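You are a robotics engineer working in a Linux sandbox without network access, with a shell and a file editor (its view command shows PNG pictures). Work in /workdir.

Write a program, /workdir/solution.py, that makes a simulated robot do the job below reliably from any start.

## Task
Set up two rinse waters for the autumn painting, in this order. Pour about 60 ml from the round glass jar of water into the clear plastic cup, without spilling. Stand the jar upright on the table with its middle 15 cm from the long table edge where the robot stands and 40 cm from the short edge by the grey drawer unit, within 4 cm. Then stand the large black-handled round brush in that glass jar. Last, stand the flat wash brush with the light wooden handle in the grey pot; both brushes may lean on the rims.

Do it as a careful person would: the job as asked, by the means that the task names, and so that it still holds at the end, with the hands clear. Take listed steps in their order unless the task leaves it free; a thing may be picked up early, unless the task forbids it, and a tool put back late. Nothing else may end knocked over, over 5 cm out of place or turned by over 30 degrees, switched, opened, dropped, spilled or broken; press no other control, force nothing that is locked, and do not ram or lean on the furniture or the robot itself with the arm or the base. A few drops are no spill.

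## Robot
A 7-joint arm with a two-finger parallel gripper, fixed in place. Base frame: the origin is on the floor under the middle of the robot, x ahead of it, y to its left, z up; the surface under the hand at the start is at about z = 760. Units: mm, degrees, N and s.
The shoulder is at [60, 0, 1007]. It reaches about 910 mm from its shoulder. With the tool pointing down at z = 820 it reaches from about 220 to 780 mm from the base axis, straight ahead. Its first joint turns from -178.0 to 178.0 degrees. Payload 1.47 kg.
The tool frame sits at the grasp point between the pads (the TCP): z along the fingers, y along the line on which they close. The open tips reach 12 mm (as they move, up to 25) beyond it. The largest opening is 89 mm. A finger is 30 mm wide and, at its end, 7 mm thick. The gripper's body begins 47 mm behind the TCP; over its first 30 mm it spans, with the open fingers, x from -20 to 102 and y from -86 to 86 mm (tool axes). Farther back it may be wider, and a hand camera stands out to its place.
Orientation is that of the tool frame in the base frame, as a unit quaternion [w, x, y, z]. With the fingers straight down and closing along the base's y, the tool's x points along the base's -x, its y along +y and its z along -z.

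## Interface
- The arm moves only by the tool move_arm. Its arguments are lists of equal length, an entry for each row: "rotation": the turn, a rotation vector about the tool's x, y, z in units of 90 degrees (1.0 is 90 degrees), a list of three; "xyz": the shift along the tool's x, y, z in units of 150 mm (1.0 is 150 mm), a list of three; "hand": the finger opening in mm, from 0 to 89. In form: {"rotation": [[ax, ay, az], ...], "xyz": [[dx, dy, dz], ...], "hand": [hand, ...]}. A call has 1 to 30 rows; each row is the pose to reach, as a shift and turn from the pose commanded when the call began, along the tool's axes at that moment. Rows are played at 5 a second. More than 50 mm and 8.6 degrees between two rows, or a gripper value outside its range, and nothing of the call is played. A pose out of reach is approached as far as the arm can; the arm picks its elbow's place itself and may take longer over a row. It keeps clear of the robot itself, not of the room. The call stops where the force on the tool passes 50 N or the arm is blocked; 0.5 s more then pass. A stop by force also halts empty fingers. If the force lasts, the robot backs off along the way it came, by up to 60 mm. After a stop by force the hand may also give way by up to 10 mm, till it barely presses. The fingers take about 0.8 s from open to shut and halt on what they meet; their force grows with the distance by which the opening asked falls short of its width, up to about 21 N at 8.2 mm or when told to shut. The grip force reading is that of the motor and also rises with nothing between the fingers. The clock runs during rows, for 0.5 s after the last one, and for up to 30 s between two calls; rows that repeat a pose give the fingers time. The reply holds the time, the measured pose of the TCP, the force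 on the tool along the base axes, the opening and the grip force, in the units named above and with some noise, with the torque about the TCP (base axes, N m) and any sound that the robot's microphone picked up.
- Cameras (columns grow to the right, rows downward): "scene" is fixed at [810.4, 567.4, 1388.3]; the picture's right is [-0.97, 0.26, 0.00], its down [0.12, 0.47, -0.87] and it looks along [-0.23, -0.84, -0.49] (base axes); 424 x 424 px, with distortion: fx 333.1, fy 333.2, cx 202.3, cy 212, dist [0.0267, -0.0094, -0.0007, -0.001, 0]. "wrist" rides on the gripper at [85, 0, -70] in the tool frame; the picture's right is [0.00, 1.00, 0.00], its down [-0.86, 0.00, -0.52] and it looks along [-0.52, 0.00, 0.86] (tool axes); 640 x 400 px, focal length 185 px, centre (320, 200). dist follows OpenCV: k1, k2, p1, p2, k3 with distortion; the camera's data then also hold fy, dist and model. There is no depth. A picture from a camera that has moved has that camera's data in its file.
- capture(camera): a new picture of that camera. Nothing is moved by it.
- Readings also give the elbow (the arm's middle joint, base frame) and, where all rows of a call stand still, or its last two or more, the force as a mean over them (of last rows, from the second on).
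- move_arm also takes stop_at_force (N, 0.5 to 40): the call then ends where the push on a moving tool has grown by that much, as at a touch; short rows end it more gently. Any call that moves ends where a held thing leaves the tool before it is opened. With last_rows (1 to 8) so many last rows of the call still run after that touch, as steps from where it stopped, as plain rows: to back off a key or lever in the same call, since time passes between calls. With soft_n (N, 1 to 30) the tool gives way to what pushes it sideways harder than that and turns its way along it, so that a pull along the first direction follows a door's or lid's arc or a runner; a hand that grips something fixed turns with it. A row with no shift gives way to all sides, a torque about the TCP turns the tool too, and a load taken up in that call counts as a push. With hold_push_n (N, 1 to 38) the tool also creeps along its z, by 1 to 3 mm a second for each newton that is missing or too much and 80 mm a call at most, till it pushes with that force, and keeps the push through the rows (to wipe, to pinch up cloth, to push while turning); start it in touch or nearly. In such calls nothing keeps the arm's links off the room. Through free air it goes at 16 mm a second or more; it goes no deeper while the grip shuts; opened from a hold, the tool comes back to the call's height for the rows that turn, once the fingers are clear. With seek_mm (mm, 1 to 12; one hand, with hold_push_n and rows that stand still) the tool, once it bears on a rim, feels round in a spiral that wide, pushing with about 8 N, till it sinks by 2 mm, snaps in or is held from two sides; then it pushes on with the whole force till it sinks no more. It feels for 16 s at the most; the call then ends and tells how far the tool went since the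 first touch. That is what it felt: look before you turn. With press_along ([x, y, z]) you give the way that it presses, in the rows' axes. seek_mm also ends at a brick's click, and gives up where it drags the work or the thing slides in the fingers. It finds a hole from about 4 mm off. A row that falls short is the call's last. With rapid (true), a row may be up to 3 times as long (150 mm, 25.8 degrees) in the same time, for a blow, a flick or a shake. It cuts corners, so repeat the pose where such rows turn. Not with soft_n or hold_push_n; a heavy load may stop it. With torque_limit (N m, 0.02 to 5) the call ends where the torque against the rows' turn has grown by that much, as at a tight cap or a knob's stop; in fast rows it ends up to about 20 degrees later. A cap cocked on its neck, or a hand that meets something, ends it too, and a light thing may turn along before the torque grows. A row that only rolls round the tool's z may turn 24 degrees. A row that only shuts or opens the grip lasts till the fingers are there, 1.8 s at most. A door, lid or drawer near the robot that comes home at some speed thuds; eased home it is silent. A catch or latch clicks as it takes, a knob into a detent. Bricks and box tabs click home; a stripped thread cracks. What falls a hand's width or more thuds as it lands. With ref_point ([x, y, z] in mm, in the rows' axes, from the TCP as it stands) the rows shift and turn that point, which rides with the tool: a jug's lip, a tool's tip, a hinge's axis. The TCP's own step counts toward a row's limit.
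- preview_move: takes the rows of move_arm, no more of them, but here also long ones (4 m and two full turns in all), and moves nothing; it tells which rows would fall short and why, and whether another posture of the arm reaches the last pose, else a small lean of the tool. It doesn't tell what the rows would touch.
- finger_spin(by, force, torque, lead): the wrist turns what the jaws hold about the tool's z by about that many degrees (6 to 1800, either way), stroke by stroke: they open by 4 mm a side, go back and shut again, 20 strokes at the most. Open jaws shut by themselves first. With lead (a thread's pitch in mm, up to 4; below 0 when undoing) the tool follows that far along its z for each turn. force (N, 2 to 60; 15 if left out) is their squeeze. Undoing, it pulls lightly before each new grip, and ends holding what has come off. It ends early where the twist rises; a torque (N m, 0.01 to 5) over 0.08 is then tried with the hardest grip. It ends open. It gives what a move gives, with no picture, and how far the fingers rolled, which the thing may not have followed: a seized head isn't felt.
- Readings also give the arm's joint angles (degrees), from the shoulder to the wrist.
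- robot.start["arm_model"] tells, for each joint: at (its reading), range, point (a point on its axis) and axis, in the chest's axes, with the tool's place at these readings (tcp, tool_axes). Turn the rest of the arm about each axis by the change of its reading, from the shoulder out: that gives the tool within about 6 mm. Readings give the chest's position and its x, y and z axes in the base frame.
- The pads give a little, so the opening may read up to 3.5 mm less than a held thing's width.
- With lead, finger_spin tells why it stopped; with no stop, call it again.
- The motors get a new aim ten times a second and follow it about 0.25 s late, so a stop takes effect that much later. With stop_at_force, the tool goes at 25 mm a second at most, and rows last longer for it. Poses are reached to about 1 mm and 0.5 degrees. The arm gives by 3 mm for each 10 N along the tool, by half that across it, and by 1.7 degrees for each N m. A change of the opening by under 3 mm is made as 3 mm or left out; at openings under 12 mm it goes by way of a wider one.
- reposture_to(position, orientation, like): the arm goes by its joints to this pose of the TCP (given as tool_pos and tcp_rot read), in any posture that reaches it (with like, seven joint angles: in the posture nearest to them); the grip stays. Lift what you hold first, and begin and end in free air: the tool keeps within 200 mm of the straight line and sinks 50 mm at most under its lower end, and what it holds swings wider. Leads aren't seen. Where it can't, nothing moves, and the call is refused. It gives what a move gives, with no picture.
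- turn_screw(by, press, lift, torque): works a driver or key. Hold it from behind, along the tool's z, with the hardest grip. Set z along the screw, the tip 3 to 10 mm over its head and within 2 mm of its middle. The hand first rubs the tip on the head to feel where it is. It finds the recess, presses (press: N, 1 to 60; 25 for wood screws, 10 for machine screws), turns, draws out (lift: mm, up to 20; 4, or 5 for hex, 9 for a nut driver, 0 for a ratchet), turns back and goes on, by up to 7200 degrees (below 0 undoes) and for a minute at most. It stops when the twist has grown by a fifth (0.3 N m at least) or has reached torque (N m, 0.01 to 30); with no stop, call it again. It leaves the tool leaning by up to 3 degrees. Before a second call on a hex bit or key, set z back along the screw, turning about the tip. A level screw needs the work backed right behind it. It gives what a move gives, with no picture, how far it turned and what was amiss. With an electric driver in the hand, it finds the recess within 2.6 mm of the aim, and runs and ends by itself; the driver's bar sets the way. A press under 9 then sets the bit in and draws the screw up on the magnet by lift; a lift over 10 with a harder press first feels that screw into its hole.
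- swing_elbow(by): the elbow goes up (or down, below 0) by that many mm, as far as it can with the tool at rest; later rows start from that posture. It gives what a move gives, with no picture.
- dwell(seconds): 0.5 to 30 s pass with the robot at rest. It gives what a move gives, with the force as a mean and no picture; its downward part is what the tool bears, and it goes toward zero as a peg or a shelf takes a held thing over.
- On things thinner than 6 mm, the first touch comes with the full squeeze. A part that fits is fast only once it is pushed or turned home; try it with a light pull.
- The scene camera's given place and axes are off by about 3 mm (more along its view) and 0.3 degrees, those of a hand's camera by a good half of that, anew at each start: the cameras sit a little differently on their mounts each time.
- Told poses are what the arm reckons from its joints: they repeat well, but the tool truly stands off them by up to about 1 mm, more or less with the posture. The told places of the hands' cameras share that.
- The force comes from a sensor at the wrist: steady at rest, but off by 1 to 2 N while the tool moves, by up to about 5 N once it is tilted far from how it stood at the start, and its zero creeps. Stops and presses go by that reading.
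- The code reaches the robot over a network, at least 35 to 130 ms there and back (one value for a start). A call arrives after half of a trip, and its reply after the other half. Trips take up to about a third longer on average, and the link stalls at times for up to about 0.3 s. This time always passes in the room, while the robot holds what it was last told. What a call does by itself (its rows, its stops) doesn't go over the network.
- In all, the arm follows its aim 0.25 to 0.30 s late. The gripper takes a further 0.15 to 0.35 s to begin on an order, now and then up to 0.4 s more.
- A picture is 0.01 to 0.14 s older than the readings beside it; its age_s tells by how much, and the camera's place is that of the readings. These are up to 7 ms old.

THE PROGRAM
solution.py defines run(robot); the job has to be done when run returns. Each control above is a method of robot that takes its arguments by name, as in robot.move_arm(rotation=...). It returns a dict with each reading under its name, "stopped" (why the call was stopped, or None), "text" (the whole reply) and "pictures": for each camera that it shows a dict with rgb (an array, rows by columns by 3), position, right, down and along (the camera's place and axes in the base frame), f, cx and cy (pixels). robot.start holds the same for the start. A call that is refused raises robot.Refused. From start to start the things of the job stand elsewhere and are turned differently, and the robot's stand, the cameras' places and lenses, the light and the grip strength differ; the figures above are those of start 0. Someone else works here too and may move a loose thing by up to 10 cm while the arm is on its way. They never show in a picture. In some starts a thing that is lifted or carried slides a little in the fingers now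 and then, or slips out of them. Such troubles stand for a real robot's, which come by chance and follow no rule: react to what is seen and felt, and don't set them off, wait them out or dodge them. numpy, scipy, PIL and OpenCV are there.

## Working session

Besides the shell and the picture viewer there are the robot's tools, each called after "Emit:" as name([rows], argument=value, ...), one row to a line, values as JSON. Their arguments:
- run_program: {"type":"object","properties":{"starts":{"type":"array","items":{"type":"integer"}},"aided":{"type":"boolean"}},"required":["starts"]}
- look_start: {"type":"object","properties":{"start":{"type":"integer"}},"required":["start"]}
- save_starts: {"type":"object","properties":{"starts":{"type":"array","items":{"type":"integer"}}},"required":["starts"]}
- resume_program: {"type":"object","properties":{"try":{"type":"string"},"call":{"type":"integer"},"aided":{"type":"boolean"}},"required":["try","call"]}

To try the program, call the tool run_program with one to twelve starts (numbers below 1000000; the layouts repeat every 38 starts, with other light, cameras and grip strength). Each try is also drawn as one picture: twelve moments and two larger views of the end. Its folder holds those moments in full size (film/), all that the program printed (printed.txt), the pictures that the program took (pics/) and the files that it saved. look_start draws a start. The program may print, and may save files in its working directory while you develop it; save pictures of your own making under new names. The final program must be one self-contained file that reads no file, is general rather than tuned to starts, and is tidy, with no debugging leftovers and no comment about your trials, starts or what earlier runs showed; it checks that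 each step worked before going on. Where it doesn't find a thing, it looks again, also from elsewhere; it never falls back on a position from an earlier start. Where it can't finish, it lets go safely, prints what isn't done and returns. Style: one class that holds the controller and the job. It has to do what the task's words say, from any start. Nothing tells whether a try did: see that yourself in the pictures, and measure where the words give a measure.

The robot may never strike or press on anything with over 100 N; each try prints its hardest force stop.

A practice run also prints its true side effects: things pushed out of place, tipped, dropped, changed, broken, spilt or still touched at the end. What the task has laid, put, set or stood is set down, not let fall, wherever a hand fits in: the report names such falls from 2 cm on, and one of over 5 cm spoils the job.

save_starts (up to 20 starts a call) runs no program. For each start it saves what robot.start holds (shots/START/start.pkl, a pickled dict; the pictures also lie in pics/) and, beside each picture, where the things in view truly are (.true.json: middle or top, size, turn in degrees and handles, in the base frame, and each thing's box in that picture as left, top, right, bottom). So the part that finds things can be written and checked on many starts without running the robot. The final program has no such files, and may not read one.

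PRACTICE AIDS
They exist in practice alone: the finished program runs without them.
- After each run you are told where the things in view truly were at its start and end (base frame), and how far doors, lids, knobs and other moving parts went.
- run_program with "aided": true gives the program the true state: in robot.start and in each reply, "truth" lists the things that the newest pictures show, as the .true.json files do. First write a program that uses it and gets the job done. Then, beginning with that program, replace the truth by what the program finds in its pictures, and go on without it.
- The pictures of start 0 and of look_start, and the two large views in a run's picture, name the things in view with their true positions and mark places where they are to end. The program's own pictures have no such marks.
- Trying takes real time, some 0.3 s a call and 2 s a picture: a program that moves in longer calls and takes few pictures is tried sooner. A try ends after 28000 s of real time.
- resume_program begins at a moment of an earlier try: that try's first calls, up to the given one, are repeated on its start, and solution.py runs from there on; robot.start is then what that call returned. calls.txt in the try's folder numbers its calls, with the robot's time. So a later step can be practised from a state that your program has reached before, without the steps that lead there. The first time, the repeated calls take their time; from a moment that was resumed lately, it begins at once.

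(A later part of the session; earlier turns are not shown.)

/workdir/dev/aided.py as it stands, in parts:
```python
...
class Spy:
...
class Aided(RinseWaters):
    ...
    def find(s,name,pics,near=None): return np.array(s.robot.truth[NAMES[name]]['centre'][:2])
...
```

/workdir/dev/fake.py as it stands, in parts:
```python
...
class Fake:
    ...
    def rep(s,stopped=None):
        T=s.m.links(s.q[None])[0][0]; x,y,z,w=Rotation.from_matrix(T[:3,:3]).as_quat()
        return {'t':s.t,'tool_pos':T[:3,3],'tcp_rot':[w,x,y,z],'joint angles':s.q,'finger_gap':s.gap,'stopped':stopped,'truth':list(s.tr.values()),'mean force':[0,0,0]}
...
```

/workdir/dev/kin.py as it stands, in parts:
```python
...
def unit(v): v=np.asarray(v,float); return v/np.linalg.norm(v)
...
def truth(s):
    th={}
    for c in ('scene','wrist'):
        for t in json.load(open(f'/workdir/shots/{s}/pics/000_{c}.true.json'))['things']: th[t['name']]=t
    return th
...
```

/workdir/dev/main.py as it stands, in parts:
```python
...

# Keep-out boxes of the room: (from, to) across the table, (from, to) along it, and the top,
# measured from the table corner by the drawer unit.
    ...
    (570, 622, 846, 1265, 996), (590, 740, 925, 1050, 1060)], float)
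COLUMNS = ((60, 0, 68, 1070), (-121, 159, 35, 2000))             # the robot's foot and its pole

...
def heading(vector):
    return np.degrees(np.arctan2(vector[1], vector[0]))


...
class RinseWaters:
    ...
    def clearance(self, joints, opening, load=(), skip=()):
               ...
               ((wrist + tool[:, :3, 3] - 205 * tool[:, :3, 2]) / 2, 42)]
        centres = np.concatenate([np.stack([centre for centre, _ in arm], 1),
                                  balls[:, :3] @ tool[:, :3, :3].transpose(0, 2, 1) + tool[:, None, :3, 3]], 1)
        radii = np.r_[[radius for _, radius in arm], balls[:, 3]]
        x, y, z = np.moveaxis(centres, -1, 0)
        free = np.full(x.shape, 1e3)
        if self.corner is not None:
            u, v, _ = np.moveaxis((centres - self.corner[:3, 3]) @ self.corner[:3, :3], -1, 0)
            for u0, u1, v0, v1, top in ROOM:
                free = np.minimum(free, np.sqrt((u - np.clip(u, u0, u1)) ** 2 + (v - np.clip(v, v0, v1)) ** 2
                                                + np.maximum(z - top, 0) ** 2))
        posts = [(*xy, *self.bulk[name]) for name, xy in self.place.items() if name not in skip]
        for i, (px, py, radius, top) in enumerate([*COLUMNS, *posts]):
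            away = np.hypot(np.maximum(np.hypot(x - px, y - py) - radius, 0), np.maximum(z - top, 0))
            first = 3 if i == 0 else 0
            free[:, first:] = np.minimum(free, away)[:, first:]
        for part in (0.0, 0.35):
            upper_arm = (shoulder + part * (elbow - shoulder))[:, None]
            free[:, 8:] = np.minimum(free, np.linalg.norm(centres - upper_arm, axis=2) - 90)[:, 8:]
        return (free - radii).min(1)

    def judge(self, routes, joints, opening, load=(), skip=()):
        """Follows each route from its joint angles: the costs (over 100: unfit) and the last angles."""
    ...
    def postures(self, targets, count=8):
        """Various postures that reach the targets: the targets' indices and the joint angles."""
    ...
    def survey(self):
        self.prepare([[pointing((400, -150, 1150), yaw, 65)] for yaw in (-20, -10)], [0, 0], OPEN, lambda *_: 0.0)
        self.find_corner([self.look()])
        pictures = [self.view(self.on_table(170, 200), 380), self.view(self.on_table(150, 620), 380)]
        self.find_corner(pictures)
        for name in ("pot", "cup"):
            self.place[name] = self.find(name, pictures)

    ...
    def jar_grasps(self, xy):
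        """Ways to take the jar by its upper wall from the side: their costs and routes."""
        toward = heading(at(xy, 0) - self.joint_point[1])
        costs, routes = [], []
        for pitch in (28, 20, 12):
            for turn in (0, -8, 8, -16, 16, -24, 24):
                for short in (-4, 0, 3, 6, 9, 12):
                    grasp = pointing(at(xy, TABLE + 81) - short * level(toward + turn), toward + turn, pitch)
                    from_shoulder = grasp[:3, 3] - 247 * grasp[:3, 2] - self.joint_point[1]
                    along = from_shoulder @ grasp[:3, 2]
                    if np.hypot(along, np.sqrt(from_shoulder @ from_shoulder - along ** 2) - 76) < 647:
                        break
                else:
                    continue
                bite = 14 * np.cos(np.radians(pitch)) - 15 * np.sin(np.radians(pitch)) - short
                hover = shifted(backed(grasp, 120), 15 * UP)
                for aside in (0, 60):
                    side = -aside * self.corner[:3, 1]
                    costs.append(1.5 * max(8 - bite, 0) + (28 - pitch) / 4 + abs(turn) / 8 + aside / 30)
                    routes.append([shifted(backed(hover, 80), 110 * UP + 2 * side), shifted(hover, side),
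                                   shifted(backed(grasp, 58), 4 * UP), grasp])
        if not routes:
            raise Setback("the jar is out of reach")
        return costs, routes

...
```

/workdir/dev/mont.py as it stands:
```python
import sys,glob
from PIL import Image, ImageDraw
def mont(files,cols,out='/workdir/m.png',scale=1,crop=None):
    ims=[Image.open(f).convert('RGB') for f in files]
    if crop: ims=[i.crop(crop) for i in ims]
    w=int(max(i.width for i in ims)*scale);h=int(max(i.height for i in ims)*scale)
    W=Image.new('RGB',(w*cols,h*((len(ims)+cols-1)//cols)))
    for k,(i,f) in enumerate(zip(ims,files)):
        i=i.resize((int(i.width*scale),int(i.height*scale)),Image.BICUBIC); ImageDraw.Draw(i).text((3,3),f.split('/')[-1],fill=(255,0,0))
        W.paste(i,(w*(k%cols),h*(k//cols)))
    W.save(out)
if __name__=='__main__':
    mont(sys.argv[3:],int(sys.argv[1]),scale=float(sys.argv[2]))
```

```bash
cd /workdir/dev; OMP_NUM_THREADS=1 python3 fake.py 21 0 9 37 23 30 2>&1 | cut -c1-190
```

```text
Traceback (most recent call last):
  File "/workdir/dev/main.py", line 267, in judge
    size = np.linalg.norm((b - a)[:, :3] * [250, 250, 250, 1], axis=(1, 2)).max()
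ValueError: zero-size array to reduction operation maximum which has no identity
start 21
  [0 t=0] prepare 3.0 [103.   36.7   0.    0. ] [ 15.7 -45.8 -27.  128.3 -21.2  69.1   5.2] [ 15.7 -45.8 -27.  128.3 -21.2  69.1   5.2]
  [2 t=4] view 1.5 [106.1  36.6   0.   57.5] (0.0, 80.0, 380, 0.0)
  [4 t=7] view 8.1 [76.  19.5  0.  54.4] (25.0, 80.0, 380, 4.166666666666667)
  [6 t=9] view 4.6 [82.  18.7  0.  85.4] (0.0, 62, 420, 0.0)
  [8 t=11] prepare 13.9 [49.9 26.8  0.  67.7] [ 16.   -7.9 -50.2 138.2 -60.9 -21.5  41.3] [ -2.2  53.6 -30.6 101.4 -32.2 -43.4  41.4]
  [20 t=22] follow 8.4 [  74.5   27.4    0.   185.9   52.2   21.7    0.    49.2 -120. ]
  [36 t=43] follow 3.4 [42.7 32.4  0.  74.3]
  [43 t=53] view 15.1 [60.2 43.3  0.  63.6] (-80.0, 80.0, 330, 13.333333333333334)
  [46 t=56] prepare 27.2 [13.4 33.1  0.  50.7] [ 75.4 -25.  -71.4 113.3 -14.6  73.2 -72.7] [ 111.4  -29.8 -118.6  131.9  -27.4   36.4  -70. ]
  [53 t=65] touch True [-0. -0.  6.]
  [56 t=66] follow 11.1 [  20.8   37.7    0.    73.7   39.8   38.9    0.    29.5 -165. ]
  [64 t=75] seat True [ 0.  -0.  -7.2]
  [69 t=78] view 1.4 [154.8  40.3   0.   64.1] (0.0, 80.0, 330, 0.0)
  [72 t=81] prepare 37.5 [14.2 68.9  0.  35.1] [-33.9  37.6 -16.5  60.4  12.7  66.3  46.2] [-33.9  49.1 -12.7  81.   17.4  34.4  41.4]
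  [79 t=90] touch True [-0.  0.  6.]
  [82 t=91] follow 10.9 [27.  54.8  0.  49.1 25.  55.7  0.  28.8 30. ]
  [90 t=100] seat True [-0.   0.  -7.2]
   cpu 4.5 sim 103
start 0
  [0 t=0] prepare 2.7 [102.9  36.7   0.    0. ] [ 15.7 -45.8 -27.  128.3 -21.2  69.1   5.1] [ 15.7 -45.8 -27.  128.3 -21.2  69.1   5.1]
  [2 t=4] view 2.0 [106.7  37.1   0.   87.3] (0.0, 80.0, 380, 0.0)
  [4 t=7] view 6.4 [85.4 30.7  0.  72.6] (25.0, 80.0, 380, 4.166666666666667)
  [6 t=9] view 2.6 [93.2 30.1  0.  94.1] (0.0, 62, 420, 0.0)
setback: no clear way was found
  [9 t=12] view 0.1 [198.9  52.7   0.    0. ] (0.0, 62, 420, 0.0)
setback: no clear way was found
  [12 t=14] view 0.1 [198.9  52.7   0.    0. ] (0.0, 62, 420, 0.0)
setback: no clear way was found
  [15 t=15] view 0.1 [198.9  52.7   0.    0. ] (0.0, 62, 420, 0.0)
setback: no clear way was found
FAILED Setback('gave up')
   cpu 1.7 sim 17
start 9
  [0 t=0] prepare 2.8 [103.   36.7   0.    0. ] [ 15.8 -45.8 -27.  128.3 -21.2  69.1   5.2] [ 15.8 -45.8 -27.  128.3 -21.2  69.1   5.2]
  [2 t=4] view 2.0 [106.8  37.1   0.   87.3] (0.0, 80.0, 380, 0.0)
  [4 t=7] view 6.4 [85.4 30.6  0.  72.6] (25.0, 80.0, 380, 4.166666666666667)
  [6 t=9] view 2.6 [93.2 30.1  0.  94.1] (0.0, 62, 420, 0.0)
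  [8 t=12] prepare 25.4 [21.5 32.5  0.  80.1] [ -15.1   22.4    2.    98.3   99.2   33.6 -115.7] [ -2.3  85.5  -6.2  24.8  92.1  26.  -95.2]
  [20 t=22] follow 10.1 [ 64.7  26.9   0.  121.5  57.5  14.6   0.   78.9  60. ]
  [36 t=43] follow 3.5 [50.3 24.6  0.  57.9]
  [43 t=53] view 9.9 [35.  23.4  0.  82.5] (25.0, 80.0, 330, 4.166666666666667)
  [46 t=56] prepare 19.5 [13.4 37.8  0.  37.4] [ -24.3   -0.9    4.2  107.8   10.2   75.4 -104.8] [ -23.6   17.5    5.2  127.2   13.5   38.  -111.5]
  [53 t=65] touch True [ 0. -0.  6.]
  [56 t=66] follow 6.7 [  32.9   45.3    0.    73.2   39.8   47.     0.    27.9 -135. ]
  [64 t=74] seat True [ 0.  -0.  -7.2]
  [69 t=77] view 5.4 [166.2  55.1   0.   71.3] (-25.0, 80.0, 330, 4.166666666666667)
FAILED ValueError('zero-size array to reduction operation maximum which has no identity')
   cpu 3.6 sim 81
start 37
  [0 t=0] prepare 2.7 [103.1  36.7   0.    0. ] [ 15.7 -45.8 -27.  128.3 -21.2  69.1   5.2] [ 15.7 -45.8 -27.  128.3 -21.2  69.1   5.2]
  [2 t=4] view 1.7 [106.4  36.8   0.   69.8] (0.0, 80.0, 380, 0.0)
  [4 t=7] view 7.0 [78.8 24.6  0.  61.1] (25.0, 80.0, 380, 4.166666666666667)
  [6 t=9] view 3.5 [85.9 23.9  0.  97.8] (0.0, 62, 420, 0.0)
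  [8 t=11] prepare 39.2 [ 6.6 48.   0.  60. ] [ 21.3  19.2 -35.6 101.1  89.5  39.4 -98.3] [ 12.8  70.  -27.8  53.1 109.3  33.7 -98.1]
  [20 t=22] follow 15.0 [ 56.4  27.3   0.   97.2  38.7   8.7   0.   76.7 105. ]
  [36 t=43] follow 8.2 [ 36.3  17.8   0.  153.9]
  [43 t=56] view 12.6 [52.4 19.3  0.  40.1] (50.0, 80.0, 330, 8.333333333333334)
  [46 t=59] prepare 19.6 [13.4 34.4  0.  38.2] [-19.7  -3.8   5.5 111.3  10.7  73.9 -99.4] [ -18.9   15.4    6.5  130.6   14.2   35.7 -106.2]
  [53 t=68] touch True [ 0. -0.  6.]
  [56 t=69] follow 6.9 [  32.9   42.     0.    71.4   39.8   41.8    0.    28.9 -135. ]
  [64 t=77] seat True [-0.  -0.  -7.2]
  [69 t=80] view 1.3 [156.4  52.5   0.   74.6] (0.0, 80.0, 330, 0.0)
  [72 t=84] prepare 36.6 [14.2 46.   0.  47.7] [-42.6  54.3 -13.9  31.   14.2  78.5  45.4] [-38.7  57.  -12.5  66.4  17.8  41.1  39.5]
  [79 t=92] touch True [-0.  0.  6.]
  [82 t=94] follow 10.0 [29.8 58.2  0.  46.9 25.  59.   0.  29.5 30. ]
  [90 t=103] seat True [-0.   0.  -7.2]
   cpu 4.5 sim 106
start 23
  [0 t=0] prepare 2.9 [103.2  36.7   0.    0. ] [ 15.8 -45.8 -27.  128.3 -21.2  69.1   5.2] [ 15.8 -45.8 -27.  128.3 -21.2  69.1   5.2]
  [2 t=4] view 1.5 [106.3  36.5   0.   57.5] (0.0, 80.0, 380, 0.0)
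  [4 t=7] view 8.1 [76.2 19.5  0.  54.3] (25.0, 80.0, 380, 4.166666666666667)
  [6 t=9] view 4.6 [82.2 18.7  0.  85.3] (0.0, 62, 420, 0.0)
  [8 t=11] prepare 21.7 [36.8 34.8  0.  85. ] [  0.3  18.8   3.7 110.5  13.6 -11.7 -13.2] [ 3.2 83.2 -2.5 35.9 12.5 -1.1 -9.5]
  [20 t=22] follow 16.2 [  41.9   16.8    0.   189.7   34.9   16.4    0.    88.2 -105. ]
  [37 t=44] follow 6.6 [47.1 15.7  0.  84. ]
  [44 t=54] view 4.4 [133.3  20.1   0.  101. ] (0.0, 80.0, 330, 0.0)
  [47 t=59] prepare 22.0 [13.4 33.   0.  36.1] [ 16.2  -6.2 -22.8 113.6   8.   72.  -91. ] [  15.    15.2  -20.8  132.    26.6   36.2 -109. ]
  [54 t=68] touch True [ 0. -0.  6.]
  [57 t=69] follow 7.2 [  32.9   39.7    0.    68.7   39.8   35.8    0.    31.4 -135. ]
  [65 t=77] seat True [ 0.  -0.  -7.2]
  [70 t=80] view 1.6 [158.4  48.9   0.   88.1] (0.0, 80.0, 330, 0.0)
  [73 t=84] prepare 44.9 [ 6.8 67.2  0.  34.1] [-23.8  26.  -17.8  78.5  10.5  59.7  46.6] [-26.   41.1 -12.4  95.4  17.6  28.1  40.6]
  [80 t=93] touch True [-0.  0.  6.]
  [83 t=94] follow 10.7 [27.6 56.5  0.  50.  25.  51.9  0.  30.6 30. ]
  [91 t=103] seat True [-0.   0.  -7.2]
   cpu 5.3 sim 106
start 30
  [0 t=0] prepare 2.3 [103.   36.7   0.    0. ] [ 15.7 -45.8 -27.  128.3 -21.2  69.1   5.1] [ 15.7 -45.8 -27.  128.3 -21.2  69.1   5.1]
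  [2 t=4] view 1.3 [105.3  35.5   0.   42.7] (0.0, 80.0, 380, 0.0)
  [4 t=6] view 9.7 [46.5  9.9  0.  67.6] (0.0, 80.0, 380, 0.0)
  [6 t=9] view 15.1 [ 50.    9.    0.  113.2] (25.0, 62, 420, 4.166666666666667)
  [8 t=11] prepare 41.5 [60.4 33.4  0.  83.9] [-43.9  24.6  41.6 109.5  -4.2  -9.  -14.5] [-10.9  84.6  23.5  35.2  -4.7   1.4 -21.9]
  [20 t=22] follow 14.6 [  74.5   13.1    0.   205.7   64.8   15.8    0.    70.6 -105. ]
  [36 t=44] follow 34.8 [ 1.6 10.4  0.  65.5]
  [43 t=53] view 7.7 [112.8  11.9   0.   93.9] (0.0, 80.0, 330, 0.0)
  [46 t=57] prepare 23.1 [13.4 31.8  0.  37.8] [ 11.7  -6.3  -6.3 114.7   9.6  69.5 -79.8] [ 11.9  14.1  -4.7 133.2  20.8  31.8 -92.3]
  [53 t=66] touch True [ 0. -0.  6.]
  [56 t=67] follow 8.1 [  32.9   30.2    0.    63.4   39.8   30.6    0.    32.2 -135. ]
  [64 t=75] seat True [ 0.  -0.  -7.2]
  [69 t=78] view 1.7 [145.5  38.7   0.   78.2] (0.0, 80.0, 330, 0.0)
  [72 t=82] prepare 37.1 [14.2 63.7  0.  30.5] [  5.   30.6 -55.7  84.2  29.3  61.8  41.9] [ -1.9  46.  -40.1  98.7  47.2  33.6  29.2]
  [79 t=90] touch True [-0.  0.  6.]
  [82 t=92] follow 10.8 [26.7 57.   0.  35.2 25.  49.2  0.  32.5 30. ]
  [90 t=101] seat True [-0.   0.  -7.2]
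   cpu 7.9 sim 104
```

View /workdir/start0/pics/000_scene.png

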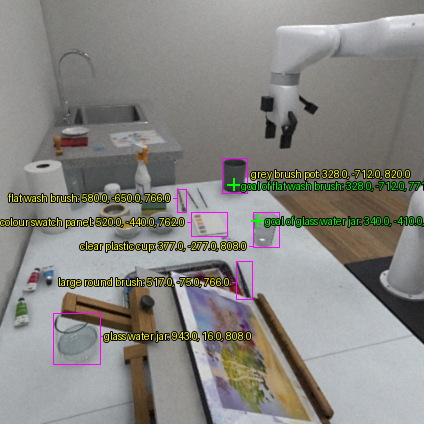

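```bash
cd /workdir/dev; cat > lay.py <<'E'
import kin,numpy as np
for s in range(38):
    t=kin.truth(s); T=t['painting table front']['top']; o=np.array([T[0]-135,T[1]-885])
    def g(n):
        if n not in t: return '    ?    '
        c=np.array(t[n]['centre'][:2])-o; return '%4.0f,%4.0f'%tuple(c)
    j=np.array(t['glass water jar']['centre'][:2]) if 'glass water jar' in t else np.zeros(2)
    print(s,'corner %3.0f,%4.0f'%tuple(o),'jar',g('glass water jar'),'reach %3.0f'%np.hypot(j[0]-60,j[1]),'cup',g('clear plastic cup'),'pot',g('grey brush pot'),'round',g('large round brush'),'flat',g('flat wash brush'),'%4.0f'%t['flat wash brush']['yaw'] if 'flat wash brush' in t else '')
E
python3 lay.py; ls /workdir/runs; ls /workdir/runs/*|head -50
```

```text
0 corner 190,-805 jar  753, 821 reach 883 cup  187, 528 pot  138,  93 round  327, 730 flat  390, 155   86
1 corner 190,-655 jar  597, 505 reach 742 cup   78, 605 pot   95, 239 round  327, 730 flat  258, 238  -89
2 corner 240,-705 jar  524, 506 reach 732 cup  234, 791 pot   66, 259 round  327, 730 flat  408, 154  104
3 corner 190,-655 jar  567, 509 reach 712 cup  107, 785 pot   47, 232 round  327, 730 flat  390, 155   86
4 corner 190,-705 jar  552, 518 reach 707 cup   73, 611 pot  202,  87 round  327, 730 flat  390, 155   86
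5 corner 190,-705 jar  713, 496 reach 869 cup  166, 832 pot  148,  88 round  327, 730 flat  390, 155   86
6 corner 190,-405 jar  716, 484 reach 850 cup   64, 545 pot  166, 112 round  327, 730 flat  395,  84   80
7 corner 240,-455 jar  537, 520 reach 720 cup   90, 652 pot  218, 259 round  327, 730 flat  391,  92  -87
8 corner 190,-505 jar  703, 478 reach 833 cup  224, 800 pot  127, 121 round  327, 730 flat  390, 155   86
9 corner 190,-805 jar  754, 784 reach 884 cup  161, 658 pot  135, 116 round  327, 730 flat  390, 155   86
10 corner 190,-705 jar  768, 697 reach 898 cup  128, 715 pot  176,  97 round  327, 730 flat  390, 155   86
11 corner 190,-655 jar  725, 482 reach 872 cup  105, 757 pot   81, 126 round  327, 730 flat  407, 179  -89
12 corner 190,-755 jar  589, 494 reach 765 cup   54, 613 pot   51, 226 round  327, 730 flat  390, 155   86
13 corner 190,-705 jar  750, 593 reach 887 cup  199, 515 pot   52,  92 round  327, 730 flat  257,   9   -1
14 corner 190,-705 jar  739, 616 reach 874 cup  176, 770 pot  148, 154 round  327, 730 flat  376, 130   89
15 corner 190,-755 jar  526, 474 reach 714 cup   52, 580 pot  135, 192 round  327, 730 flat  390, 155   86
16 corner 190,-505 jar  740, 529 reach 870 cup  164, 735 pot   63, 195 round  327, 730 flat  409, 131  -78
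17 corner 190,-405 jar  759, 397 reach 889 cup  207, 533 pot  166, 148 round  327, 730 flat  252,  96  -90
18 corner 190,-505 jar  747, 555 reach 878 cup  158, 682 pot   88, 206 round  327, 730 flat  417, 177  -84
19 corner 190,-505 jar  560, 491 reach 690 cup   87, 584 pot   96, 194 round  327, 730 flat  413,  96 -102
20 corner 190,-605 jar  740, 547 reach 872 cup  146, 575 pot   67, 175 round  327, 730 flat  405, 160  103
21 corner 190,-705 jar  556, 494 reach 718 cup  202, 580 pot  143, 166 round  327, 730 flat  390, 155   86
22 corner 190,-655 jar  697, 498 reach 842 cup  151, 798 pot  152,  75 round  327, 730 flat  391, 117  -81
23 corner 190,-705 jar  753, 725 reach 883 cup   58, 604 pot  126, 219 round  327, 730 flat  413, 243   92
24 corner 190,-705 jar  519, 475 reach 689 cup  192, 640 pot  153, 135 round  327, 730 flat  390, 155   86
25 corner 190,-655 jar  745, 527 reach 884 cup  105, 805 pot   79, 100 round  327, 730 flat  253, 252   95
26 corner 240,-655 jar  562, 497 reach 759 cup  126, 840 pot   55, 131 round  327, 730 flat  390, 155   86
27 corner 190,-505 jar  595, 486 reach 725 cup  147, 723 pot   99, 101 round  327, 730 flat  342,   6 -179
28 corner 190,-505 jar  756, 534 reach 886 cup  140, 549 pot   77, 224 round  327, 730 flat  390, 155   86
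29 corner 190,-705 jar  728, 697 reach 858 cup  182, 537 pot  178, 124 round  327, 730 flat  413, 137   95
30 corner 190,-605 jar  768, 551 reach 900 cup   94, 521 pot  156, 143 round  327, 730 flat  390, 155   86
31 corner 190,-605 jar  625, 480 reach 765 cup   40, 749 pot  163, 265 round  327, 730 flat  390, 155   86
32 corner 190,-705 jar  715, 494 reach 871 cup  208, 566 pot  214, 124 round  327, 730 flat  390, 155   86
33 corner 190,-655 jar  581, 484 reach 731 cup  189, 542 pot  183,  84 round  327, 730 flat  390, 155   86
34 corner 190,-305 jar  745, 389 reach 879 cup   45, 523 pot  218, 163 round  327, 730 flat  387, 166  -86
35 corner 190,-505 jar  758, 530 reach 888 cup  219, 723 pot  160, 237 round  327, 730 flat  419, 134   93
36 corner 190,-705 jar  640, 474 reach 804 cup  145, 782 pot   48, 208 round  327, 730 flat  415, 111   90
37 corner 190,-755 jar  716, 788 reach 847 cup  151, 836 pot  150, 243 round  327, 730 flat  390, 155   86
003_start0
004_start0
005_start21
006_start21
007_start135
007_start173
007_start21
007_start211
007_start59
007_start97
008_start5
/workdir/runs/003_start0:
calls.txt
film
film.png
pics
printed.txt
solution.py

/workdir/runs/004_start0:
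calls.txt
film
film.png
pics
printed.txt
solution.py

/workdir/runs/005_start21:
calls.txt
film
film.png
pics
printed.txt
solution.py

/workdir/runs/006_start21:
calls.txt
film
film.png
pics
printed.txt
solution.py

/workdir/runs/007_start135:
calls.txt
film
film.png
pics
printed.txt
solution.py

/workdir/runs/007_start173:
calls.txt
film
film.png
pics
printed.txt
solution.py

/workdir/runs/007_start21:
calls.txt
```

```bash
cd /workdir/dev; cat > t.py <<'E'
from fake import *
f=Fake(int(sys.argv[1])); spy=Spy(f); j=Aided(spy); spy.owner=j
j.survey(); xy=j.find('jar',0); j.place['jar']=xy
costs,routes=j.jar_grasps(xy); routes=np.array(routes)
index,first=j.postures(routes[:,0])
cost,last=j.judge(routes[index],first,OPEN,skip=['jar']); rep=j.report
for k in np.argsort(cost)[:12]:
    g=routes[index[k],-1]; print(index[k],round(cost[k],1),rep[k],'yaw %.0f pitch %.0f short %.0f'%(heading(g[:3,2]),-np.degrees(np.arcsin(g[2,2])),np.linalg.norm(g[:2,3]-xy)),last[k])
print(len(routes),[ (round(heading(r[-1][:3,2])),round(-np.degrees(np.arcsin(r[-1][2,2]))),round(np.linalg.norm(r[-1][:2,3]-xy))) for r in routes[::2]])
E
OMP_NUM_THREADS=1 python3 t.py 0 | cut -c1-400; python3 mont.py 2 1.4 ../runs/004_start0/pics/012_wrist.png ../runs/004_start0/pics/014_wrist.png ../runs/004_start0/pics/027_wrist.png ../runs/004_start0/pics/029_wrist.png
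```

```text
  [0 t=0] prepare 2.7 [102.9  36.7   0.    0. ] [ 15.7 -45.8 -27.  128.3 -21.2  69.1   5.1] [ 15.7 -45.8 -27.  128.3 -21.2  69.1   5.1]
  [2 t=4] view 2.0 [106.7  37.1   0.   87.3] (0.0, 80.0, 380, 0.0)
  [4 t=7] view 6.4 [85.4 30.7  0.  72.6] (25.0, 80.0, 380, 4.166666666666667)
27 137.5 [-5.6 34.1  0.  71.3] yaw 25 pitch 20 short 0 [ -4.4  83.9  14.9  28.2  73.2  20.6 -96.9]
27 137.5 [-5.6 33.8  0.  70.3] yaw 25 pitch 20 short 0 [  3.4  84.2 -20.3  28.2 107.3  29.7 -96.8]
41 137.5 [-5.3 30.   0.  75. ] yaw 25 pitch 12 short 4 [   4.3   88.   -30.    25.7  130.8   33.6 -108.3]
41 137.5 [-5.3 30.   0.  75.1] yaw 25 pitch 12 short 4 [   4.2   88.   -29.4   25.6  130.2   33.5 -108.4]
26 137.6 [-5.6 34.1  0.  77. ] yaw 25 pitch 20 short 0 [ -4.4  83.9  14.9  28.2  73.2  20.6 -96.9]
26 137.6 [-5.6 34.2  0.  77.2] yaw 25 pitch 20 short 0 [ -3.6  83.8  11.4  27.9  76.8  21.6 -97.1]
26 137.6 [-5.6 34.2  0.  77.5] yaw 25 pitch 20 short 0 [ -1.9  83.8   3.5  27.5  84.6  23.6 -97.4]
26 137.6 [-5.6 33.8  0.  76.2] yaw 25 pitch 20 short 0 [ -7.   84.2  25.3  29.5  62.   17.8 -95.7]
26 137.6 [-5.6 34.1  0.  77.8] yaw 25 pitch 20 short 0 [  0.1  83.9  -5.3  27.4  93.2  25.8 -97.4]
26 137.6 [-5.6 33.6  0.  78.1] yaw 25 pitch 20 short 0 [  4.   84.4 -23.1  28.5 109.7  30.5 -96.6]
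40 137.8 [-5.3 29.2  0.  86.3] yaw 25 pitch 12 short 4 [   0.2   88.8  -10.3   21.4  112.3   28.8 -109.4]
40 137.8 [-5.3 29.2  0.  86.5] yaw 25 pitch 12 short 4 [  -0.    88.8   -9.3   21.2  111.3   28.6 -109.4]
42 [(1, 28, 4), (-7, 28, 4), (9, 28, 4), (-15, 28, 4), (17, 28, 4), (-23, 28, 3), (25, 28, 3), (1, 20, 0), (-7, 20, 4), (9, 20, 4), (-15, 20, 4), (17, 20, 4), (-23, 20, 0), (25, 20, 0), (1, 12, 9), (-7, 12, 0), (9, 12, 0), (-15, 12, 4), (17, 12, 4), (-23, 12, 4), (25, 12, 4)]
```

View /workdir/m.png

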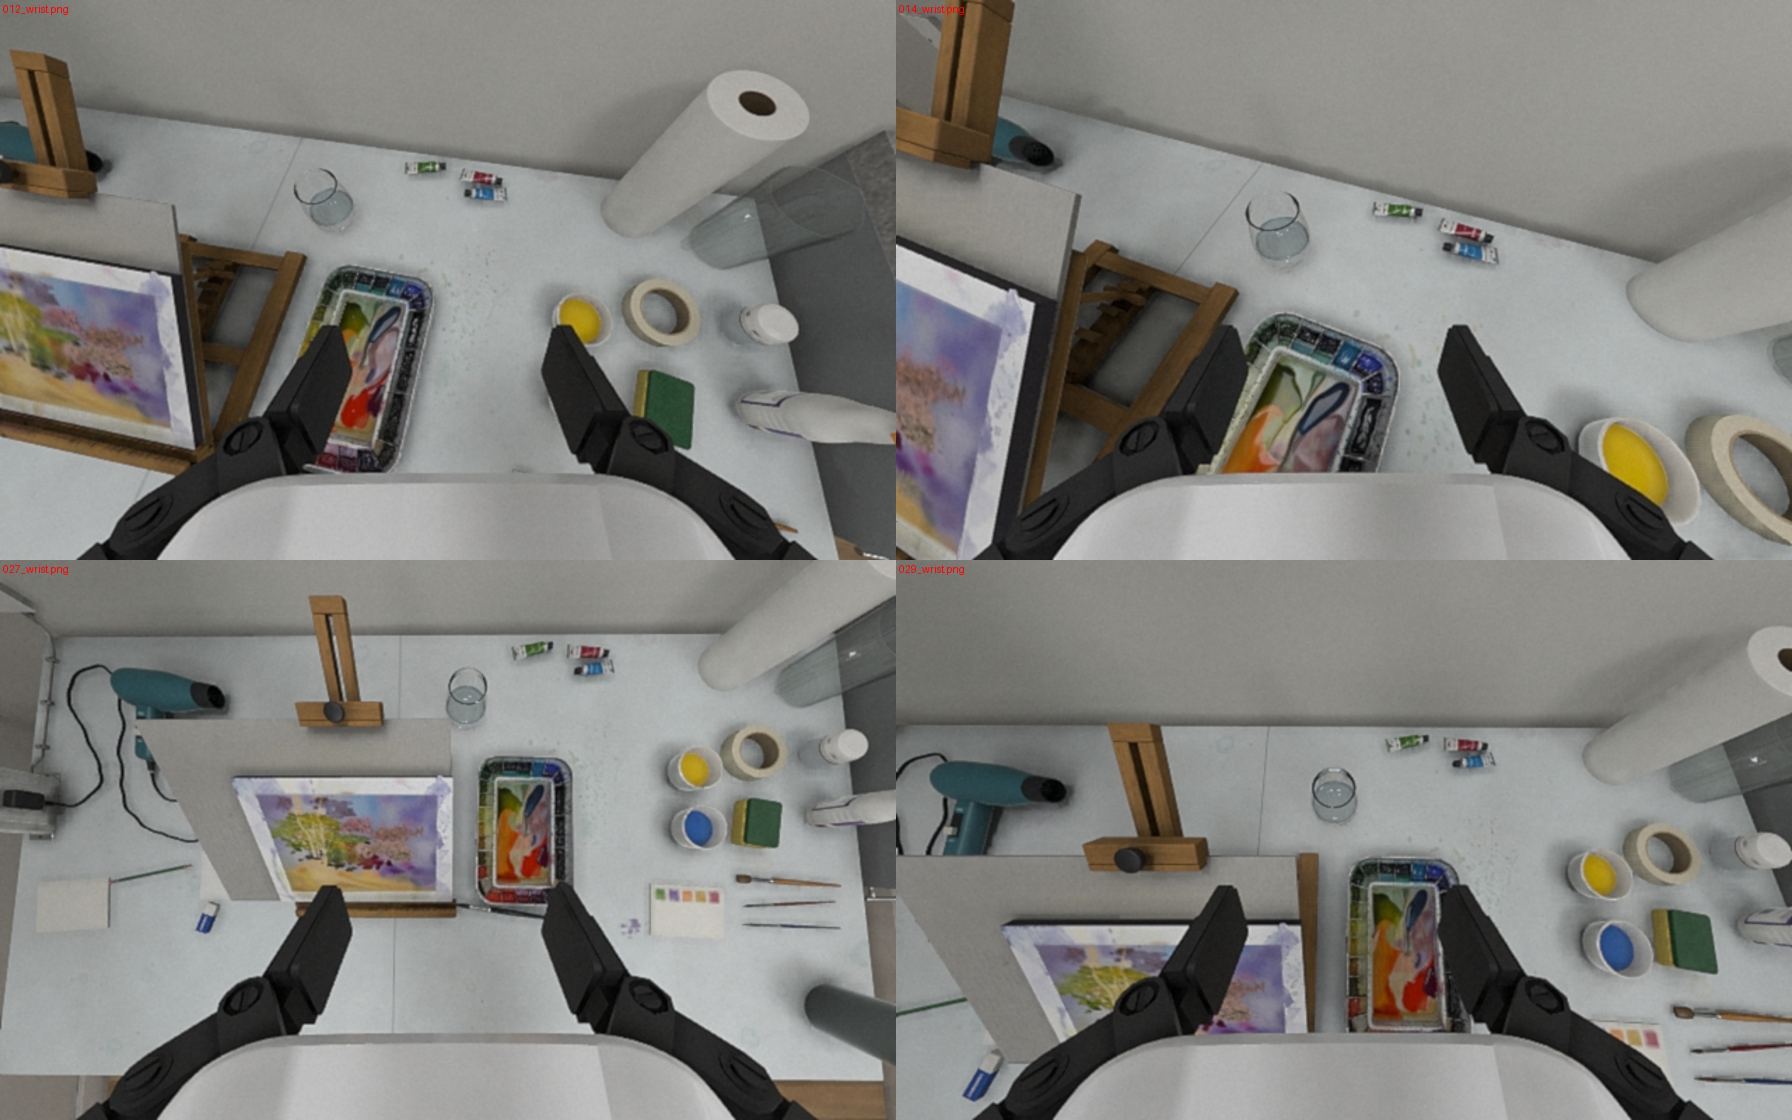

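```bash
cd /workdir/dev; python3 - <<'E'
s=open('main.py').read()
old=s[s.index("# Keep-out boxes of the room"):s.index("COLUMNS =")]
new='''# Keep-out boxes of the room: (from, to) across the table, along it and in height,
# measured from the table corner by the drawer unit.
ROOM = np.array([
    (0, 950, 0, 1900, 0, 760), (335, 660, 595, 805, 0, 783),              # table, palette
    (450, 720, 165, 405, 0, 803), (620, 700, 40, 125, 0, 825),            # dishes, sponge, tape, tub
    (485, 575, 15, 135, 0, 985), (780, 950, 20, 300, 0, 1045),            # spray bottle, paper roll
    (335, 950, -900, -33, 0, 906), (935, 1100, -900, 1900, 0, 2500),      # drawer unit, wall
    (315, 665, 850, 1110, 0, 808), (690, 950, 1100, 1900, 0, 900),        # easel foot, things behind it
    (325, 390, 846, 1265, 0, 850), (390, 450, 846, 1265, 0, 892),         # sloping drawing board
    (450, 510, 846, 1265, 0, 931), (510, 570, 846, 1265, 865, 968),
    (570, 622, 846, 1265, 915, 996), (500, 740, 925, 1050, 0, 1060)], float)
'''
s=s.replace(old,new)
s=s.replace('''            for u0, u1, v0, v1, top in ROOM:
                free = np.minimum(free, np.sqrt((u - np.clip(u, u0, u1)) ** 2 + (v - np.clip(v, v0, v1)) ** 2
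                                                + np.maximum(z - top, 0) ** 2))''','''            for u0, u1, v0, v1, z0, z1 in ROOM:
                free = np.minimum(free, np.sqrt((u - np.clip(u, u0, u1)) ** 2 + (v - np.clip(v, v0, v1)) ** 2
                                                + (z - np.clip(z, z0, z1)) ** 2))''')
s=s.replace("for turn in (0, -8, 8, -16, 16, -24, 24):","for turn in (0, -9, 9, -18, 18, 26, 34, 42):")
s=s.replace("        return (free - radii).min(1)\n","        self.worst = (free - radii).argmin(1)\n        return (free - radii).min(1)\n")
open('main.py','w').write(s)
E
OMP_NUM_THREADS=1 python3 t.py 0 | cut -c1-400; python3 - <<'E'
import sys; sys.path.insert(0,'/workdir/dev')
import kin
for s in (9,13,27): print(kin.truth(s)['flat wash brush'])
print([ (k,v.get('centre'),v.get('size')) for k,v in kin.truth(0).items()])
E
```

```text
  [0 t=0] prepare 2.7 [102.9  36.7   0.    0. ] [ 15.7 -45.8 -27.  128.3 -21.2  69.1   5.1] [ 15.7 -45.8 -27.  128.3 -21.2  69.1   5.1]
  [2 t=4] view 2.0 [106.7  37.1   0.   87.3] (0.0, 80.0, 380, 0.0)
  [4 t=7] view 6.4 [85.4 30.7  0.  72.6] (25.0, 80.0, 380, 4.166666666666667)
25 6.2 [27.4 31.2  0.  66.5] yaw 35 pitch 20 short 12 [-11.5  86.8  31.1  25.8  49.2  30.9 -93.4]
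25 6.2 [27.4 31.2  0.  66.6] yaw 35 pitch 20 short 12 [-11.7  86.8  31.9  26.   48.3  30.7 -93.3]
25 6.4 [27.4 30.   0.  66.1] yaw 35 pitch 20 short 12 [ -4.1  88.   -8.7  20.3  89.4  39.9 -94.6]
25 6.4 [27.3 29.8  0.  64.8] yaw 35 pitch 20 short 12 [ -1.2  88.2 -26.   21.6 106.5  43.5 -94.7]
24 6.4 [27.4 30.9  0.  73.5] yaw 35 pitch 20 short 12 [-13.3  87.1  38.5  27.4  40.8  29.1 -92.1]
24 6.4 [27.4 31.2  0.  75.3] yaw 35 pitch 20 short 12 [ -9.   86.8  20.1  23.6  60.8  33.6 -94.4]
24 6.4 [27.4 30.9  0.  76.1] yaw 35 pitch 20 short 12 [ -7.5  87.1  12.2  22.2  68.8  35.5 -94.6]
24 6.5 [27.4 29.9  0.  77.1] yaw 35 pitch 20 short 12 [ -3.9  88.1  -9.7  20.3  90.4  40.1 -94.6]
24 6.5 [27.3 29.5  0.  74.2] yaw 35 pitch 20 short 12 [  1.1  88.5 -38.2  23.5 118.4  46.3 -94.5]
24 6.6 [27.3 29.8  0.  76.3] yaw 35 pitch 20 short 12 [ -1.6  88.2 -24.1  21.3 104.6  43.1 -94.7]
24 8.8 [27.4 17.5  0.  67.6] yaw 35 pitch 20 short 12 [-19.7 100.5  92.7  28.3 -35.6  28.  -68.2]
25 9.8 [27.4 15.2  0.  67.8] yaw 35 pitch 20 short 12 [ 159.8  -94.  -108.7   31.6   -5.6   24.5  -77.5]
40 [(1, 28, 4), (-8, 28, 4), (10, 28, 4), (-17, 28, 4), (19, 28, 4), (27, 28, 3), (1, 20, 0), (-8, 20, 4), (10, 20, 4), (-17, 20, 4), (19, 20, 4), (27, 20, 0), (35, 20, 12), (1, 12, 9), (-8, 12, 0), (10, 12, 0), (-17, 12, 4), (19, 12, 4), (27, 12, 0), (35, 12, 12)]
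{'name': 'flat wash brush', 'centre': [580.0, -650.0, 766.0], 'size': [210.0, 18.0, 12.0], 'yaw': 86.0, 'tilt': 0, 'foot_top_z': [760.0, 772.0], 'box': [143, 209, 211, 215]}
{'name': 'flat wash brush', 'centre': [447.0, -696.0, 766.0], 'size': [210.0, 18.0, 12.0], 'yaw': -1.0, 'tilt': 0, 'foot_top_z': [759.0, 773.0], 'box': [0, 131, 52, 193]}
{'name': 'flat wash brush', 'centre': [532.0, -499.0, 766.0], 'size': [210.0, 18.0, 12.0], 'yaw': -179.0, 'tilt': 0, 'foot_top_z': [759.0, 773.0], 'box': [197, 157, 227, 230]}
[('glass water jar', [943.0, 16.0, 808.0], [88.0, 86.0, 96.0]), ('clear plastic cup', [377.0, -277.0, 808.0], [81.0, 79.0, 96.0]), ('painting table front', None, [1600.0, 250.0]), ('large round brush', [517.0, -75.0, 766.0], [235.0, 12.0, 12.0]), ('flat wash brush', [580.0, -650.0, 766.0], [210.0, 18.0, 12.0]), ('grey brush pot', [328.0, -712.0, 820.0], [102.0, 100.0, 120.0]), ('colour swatch panel', [520.0, -440.0, 762.0], [150.0, 105.0, 4.0])]
```

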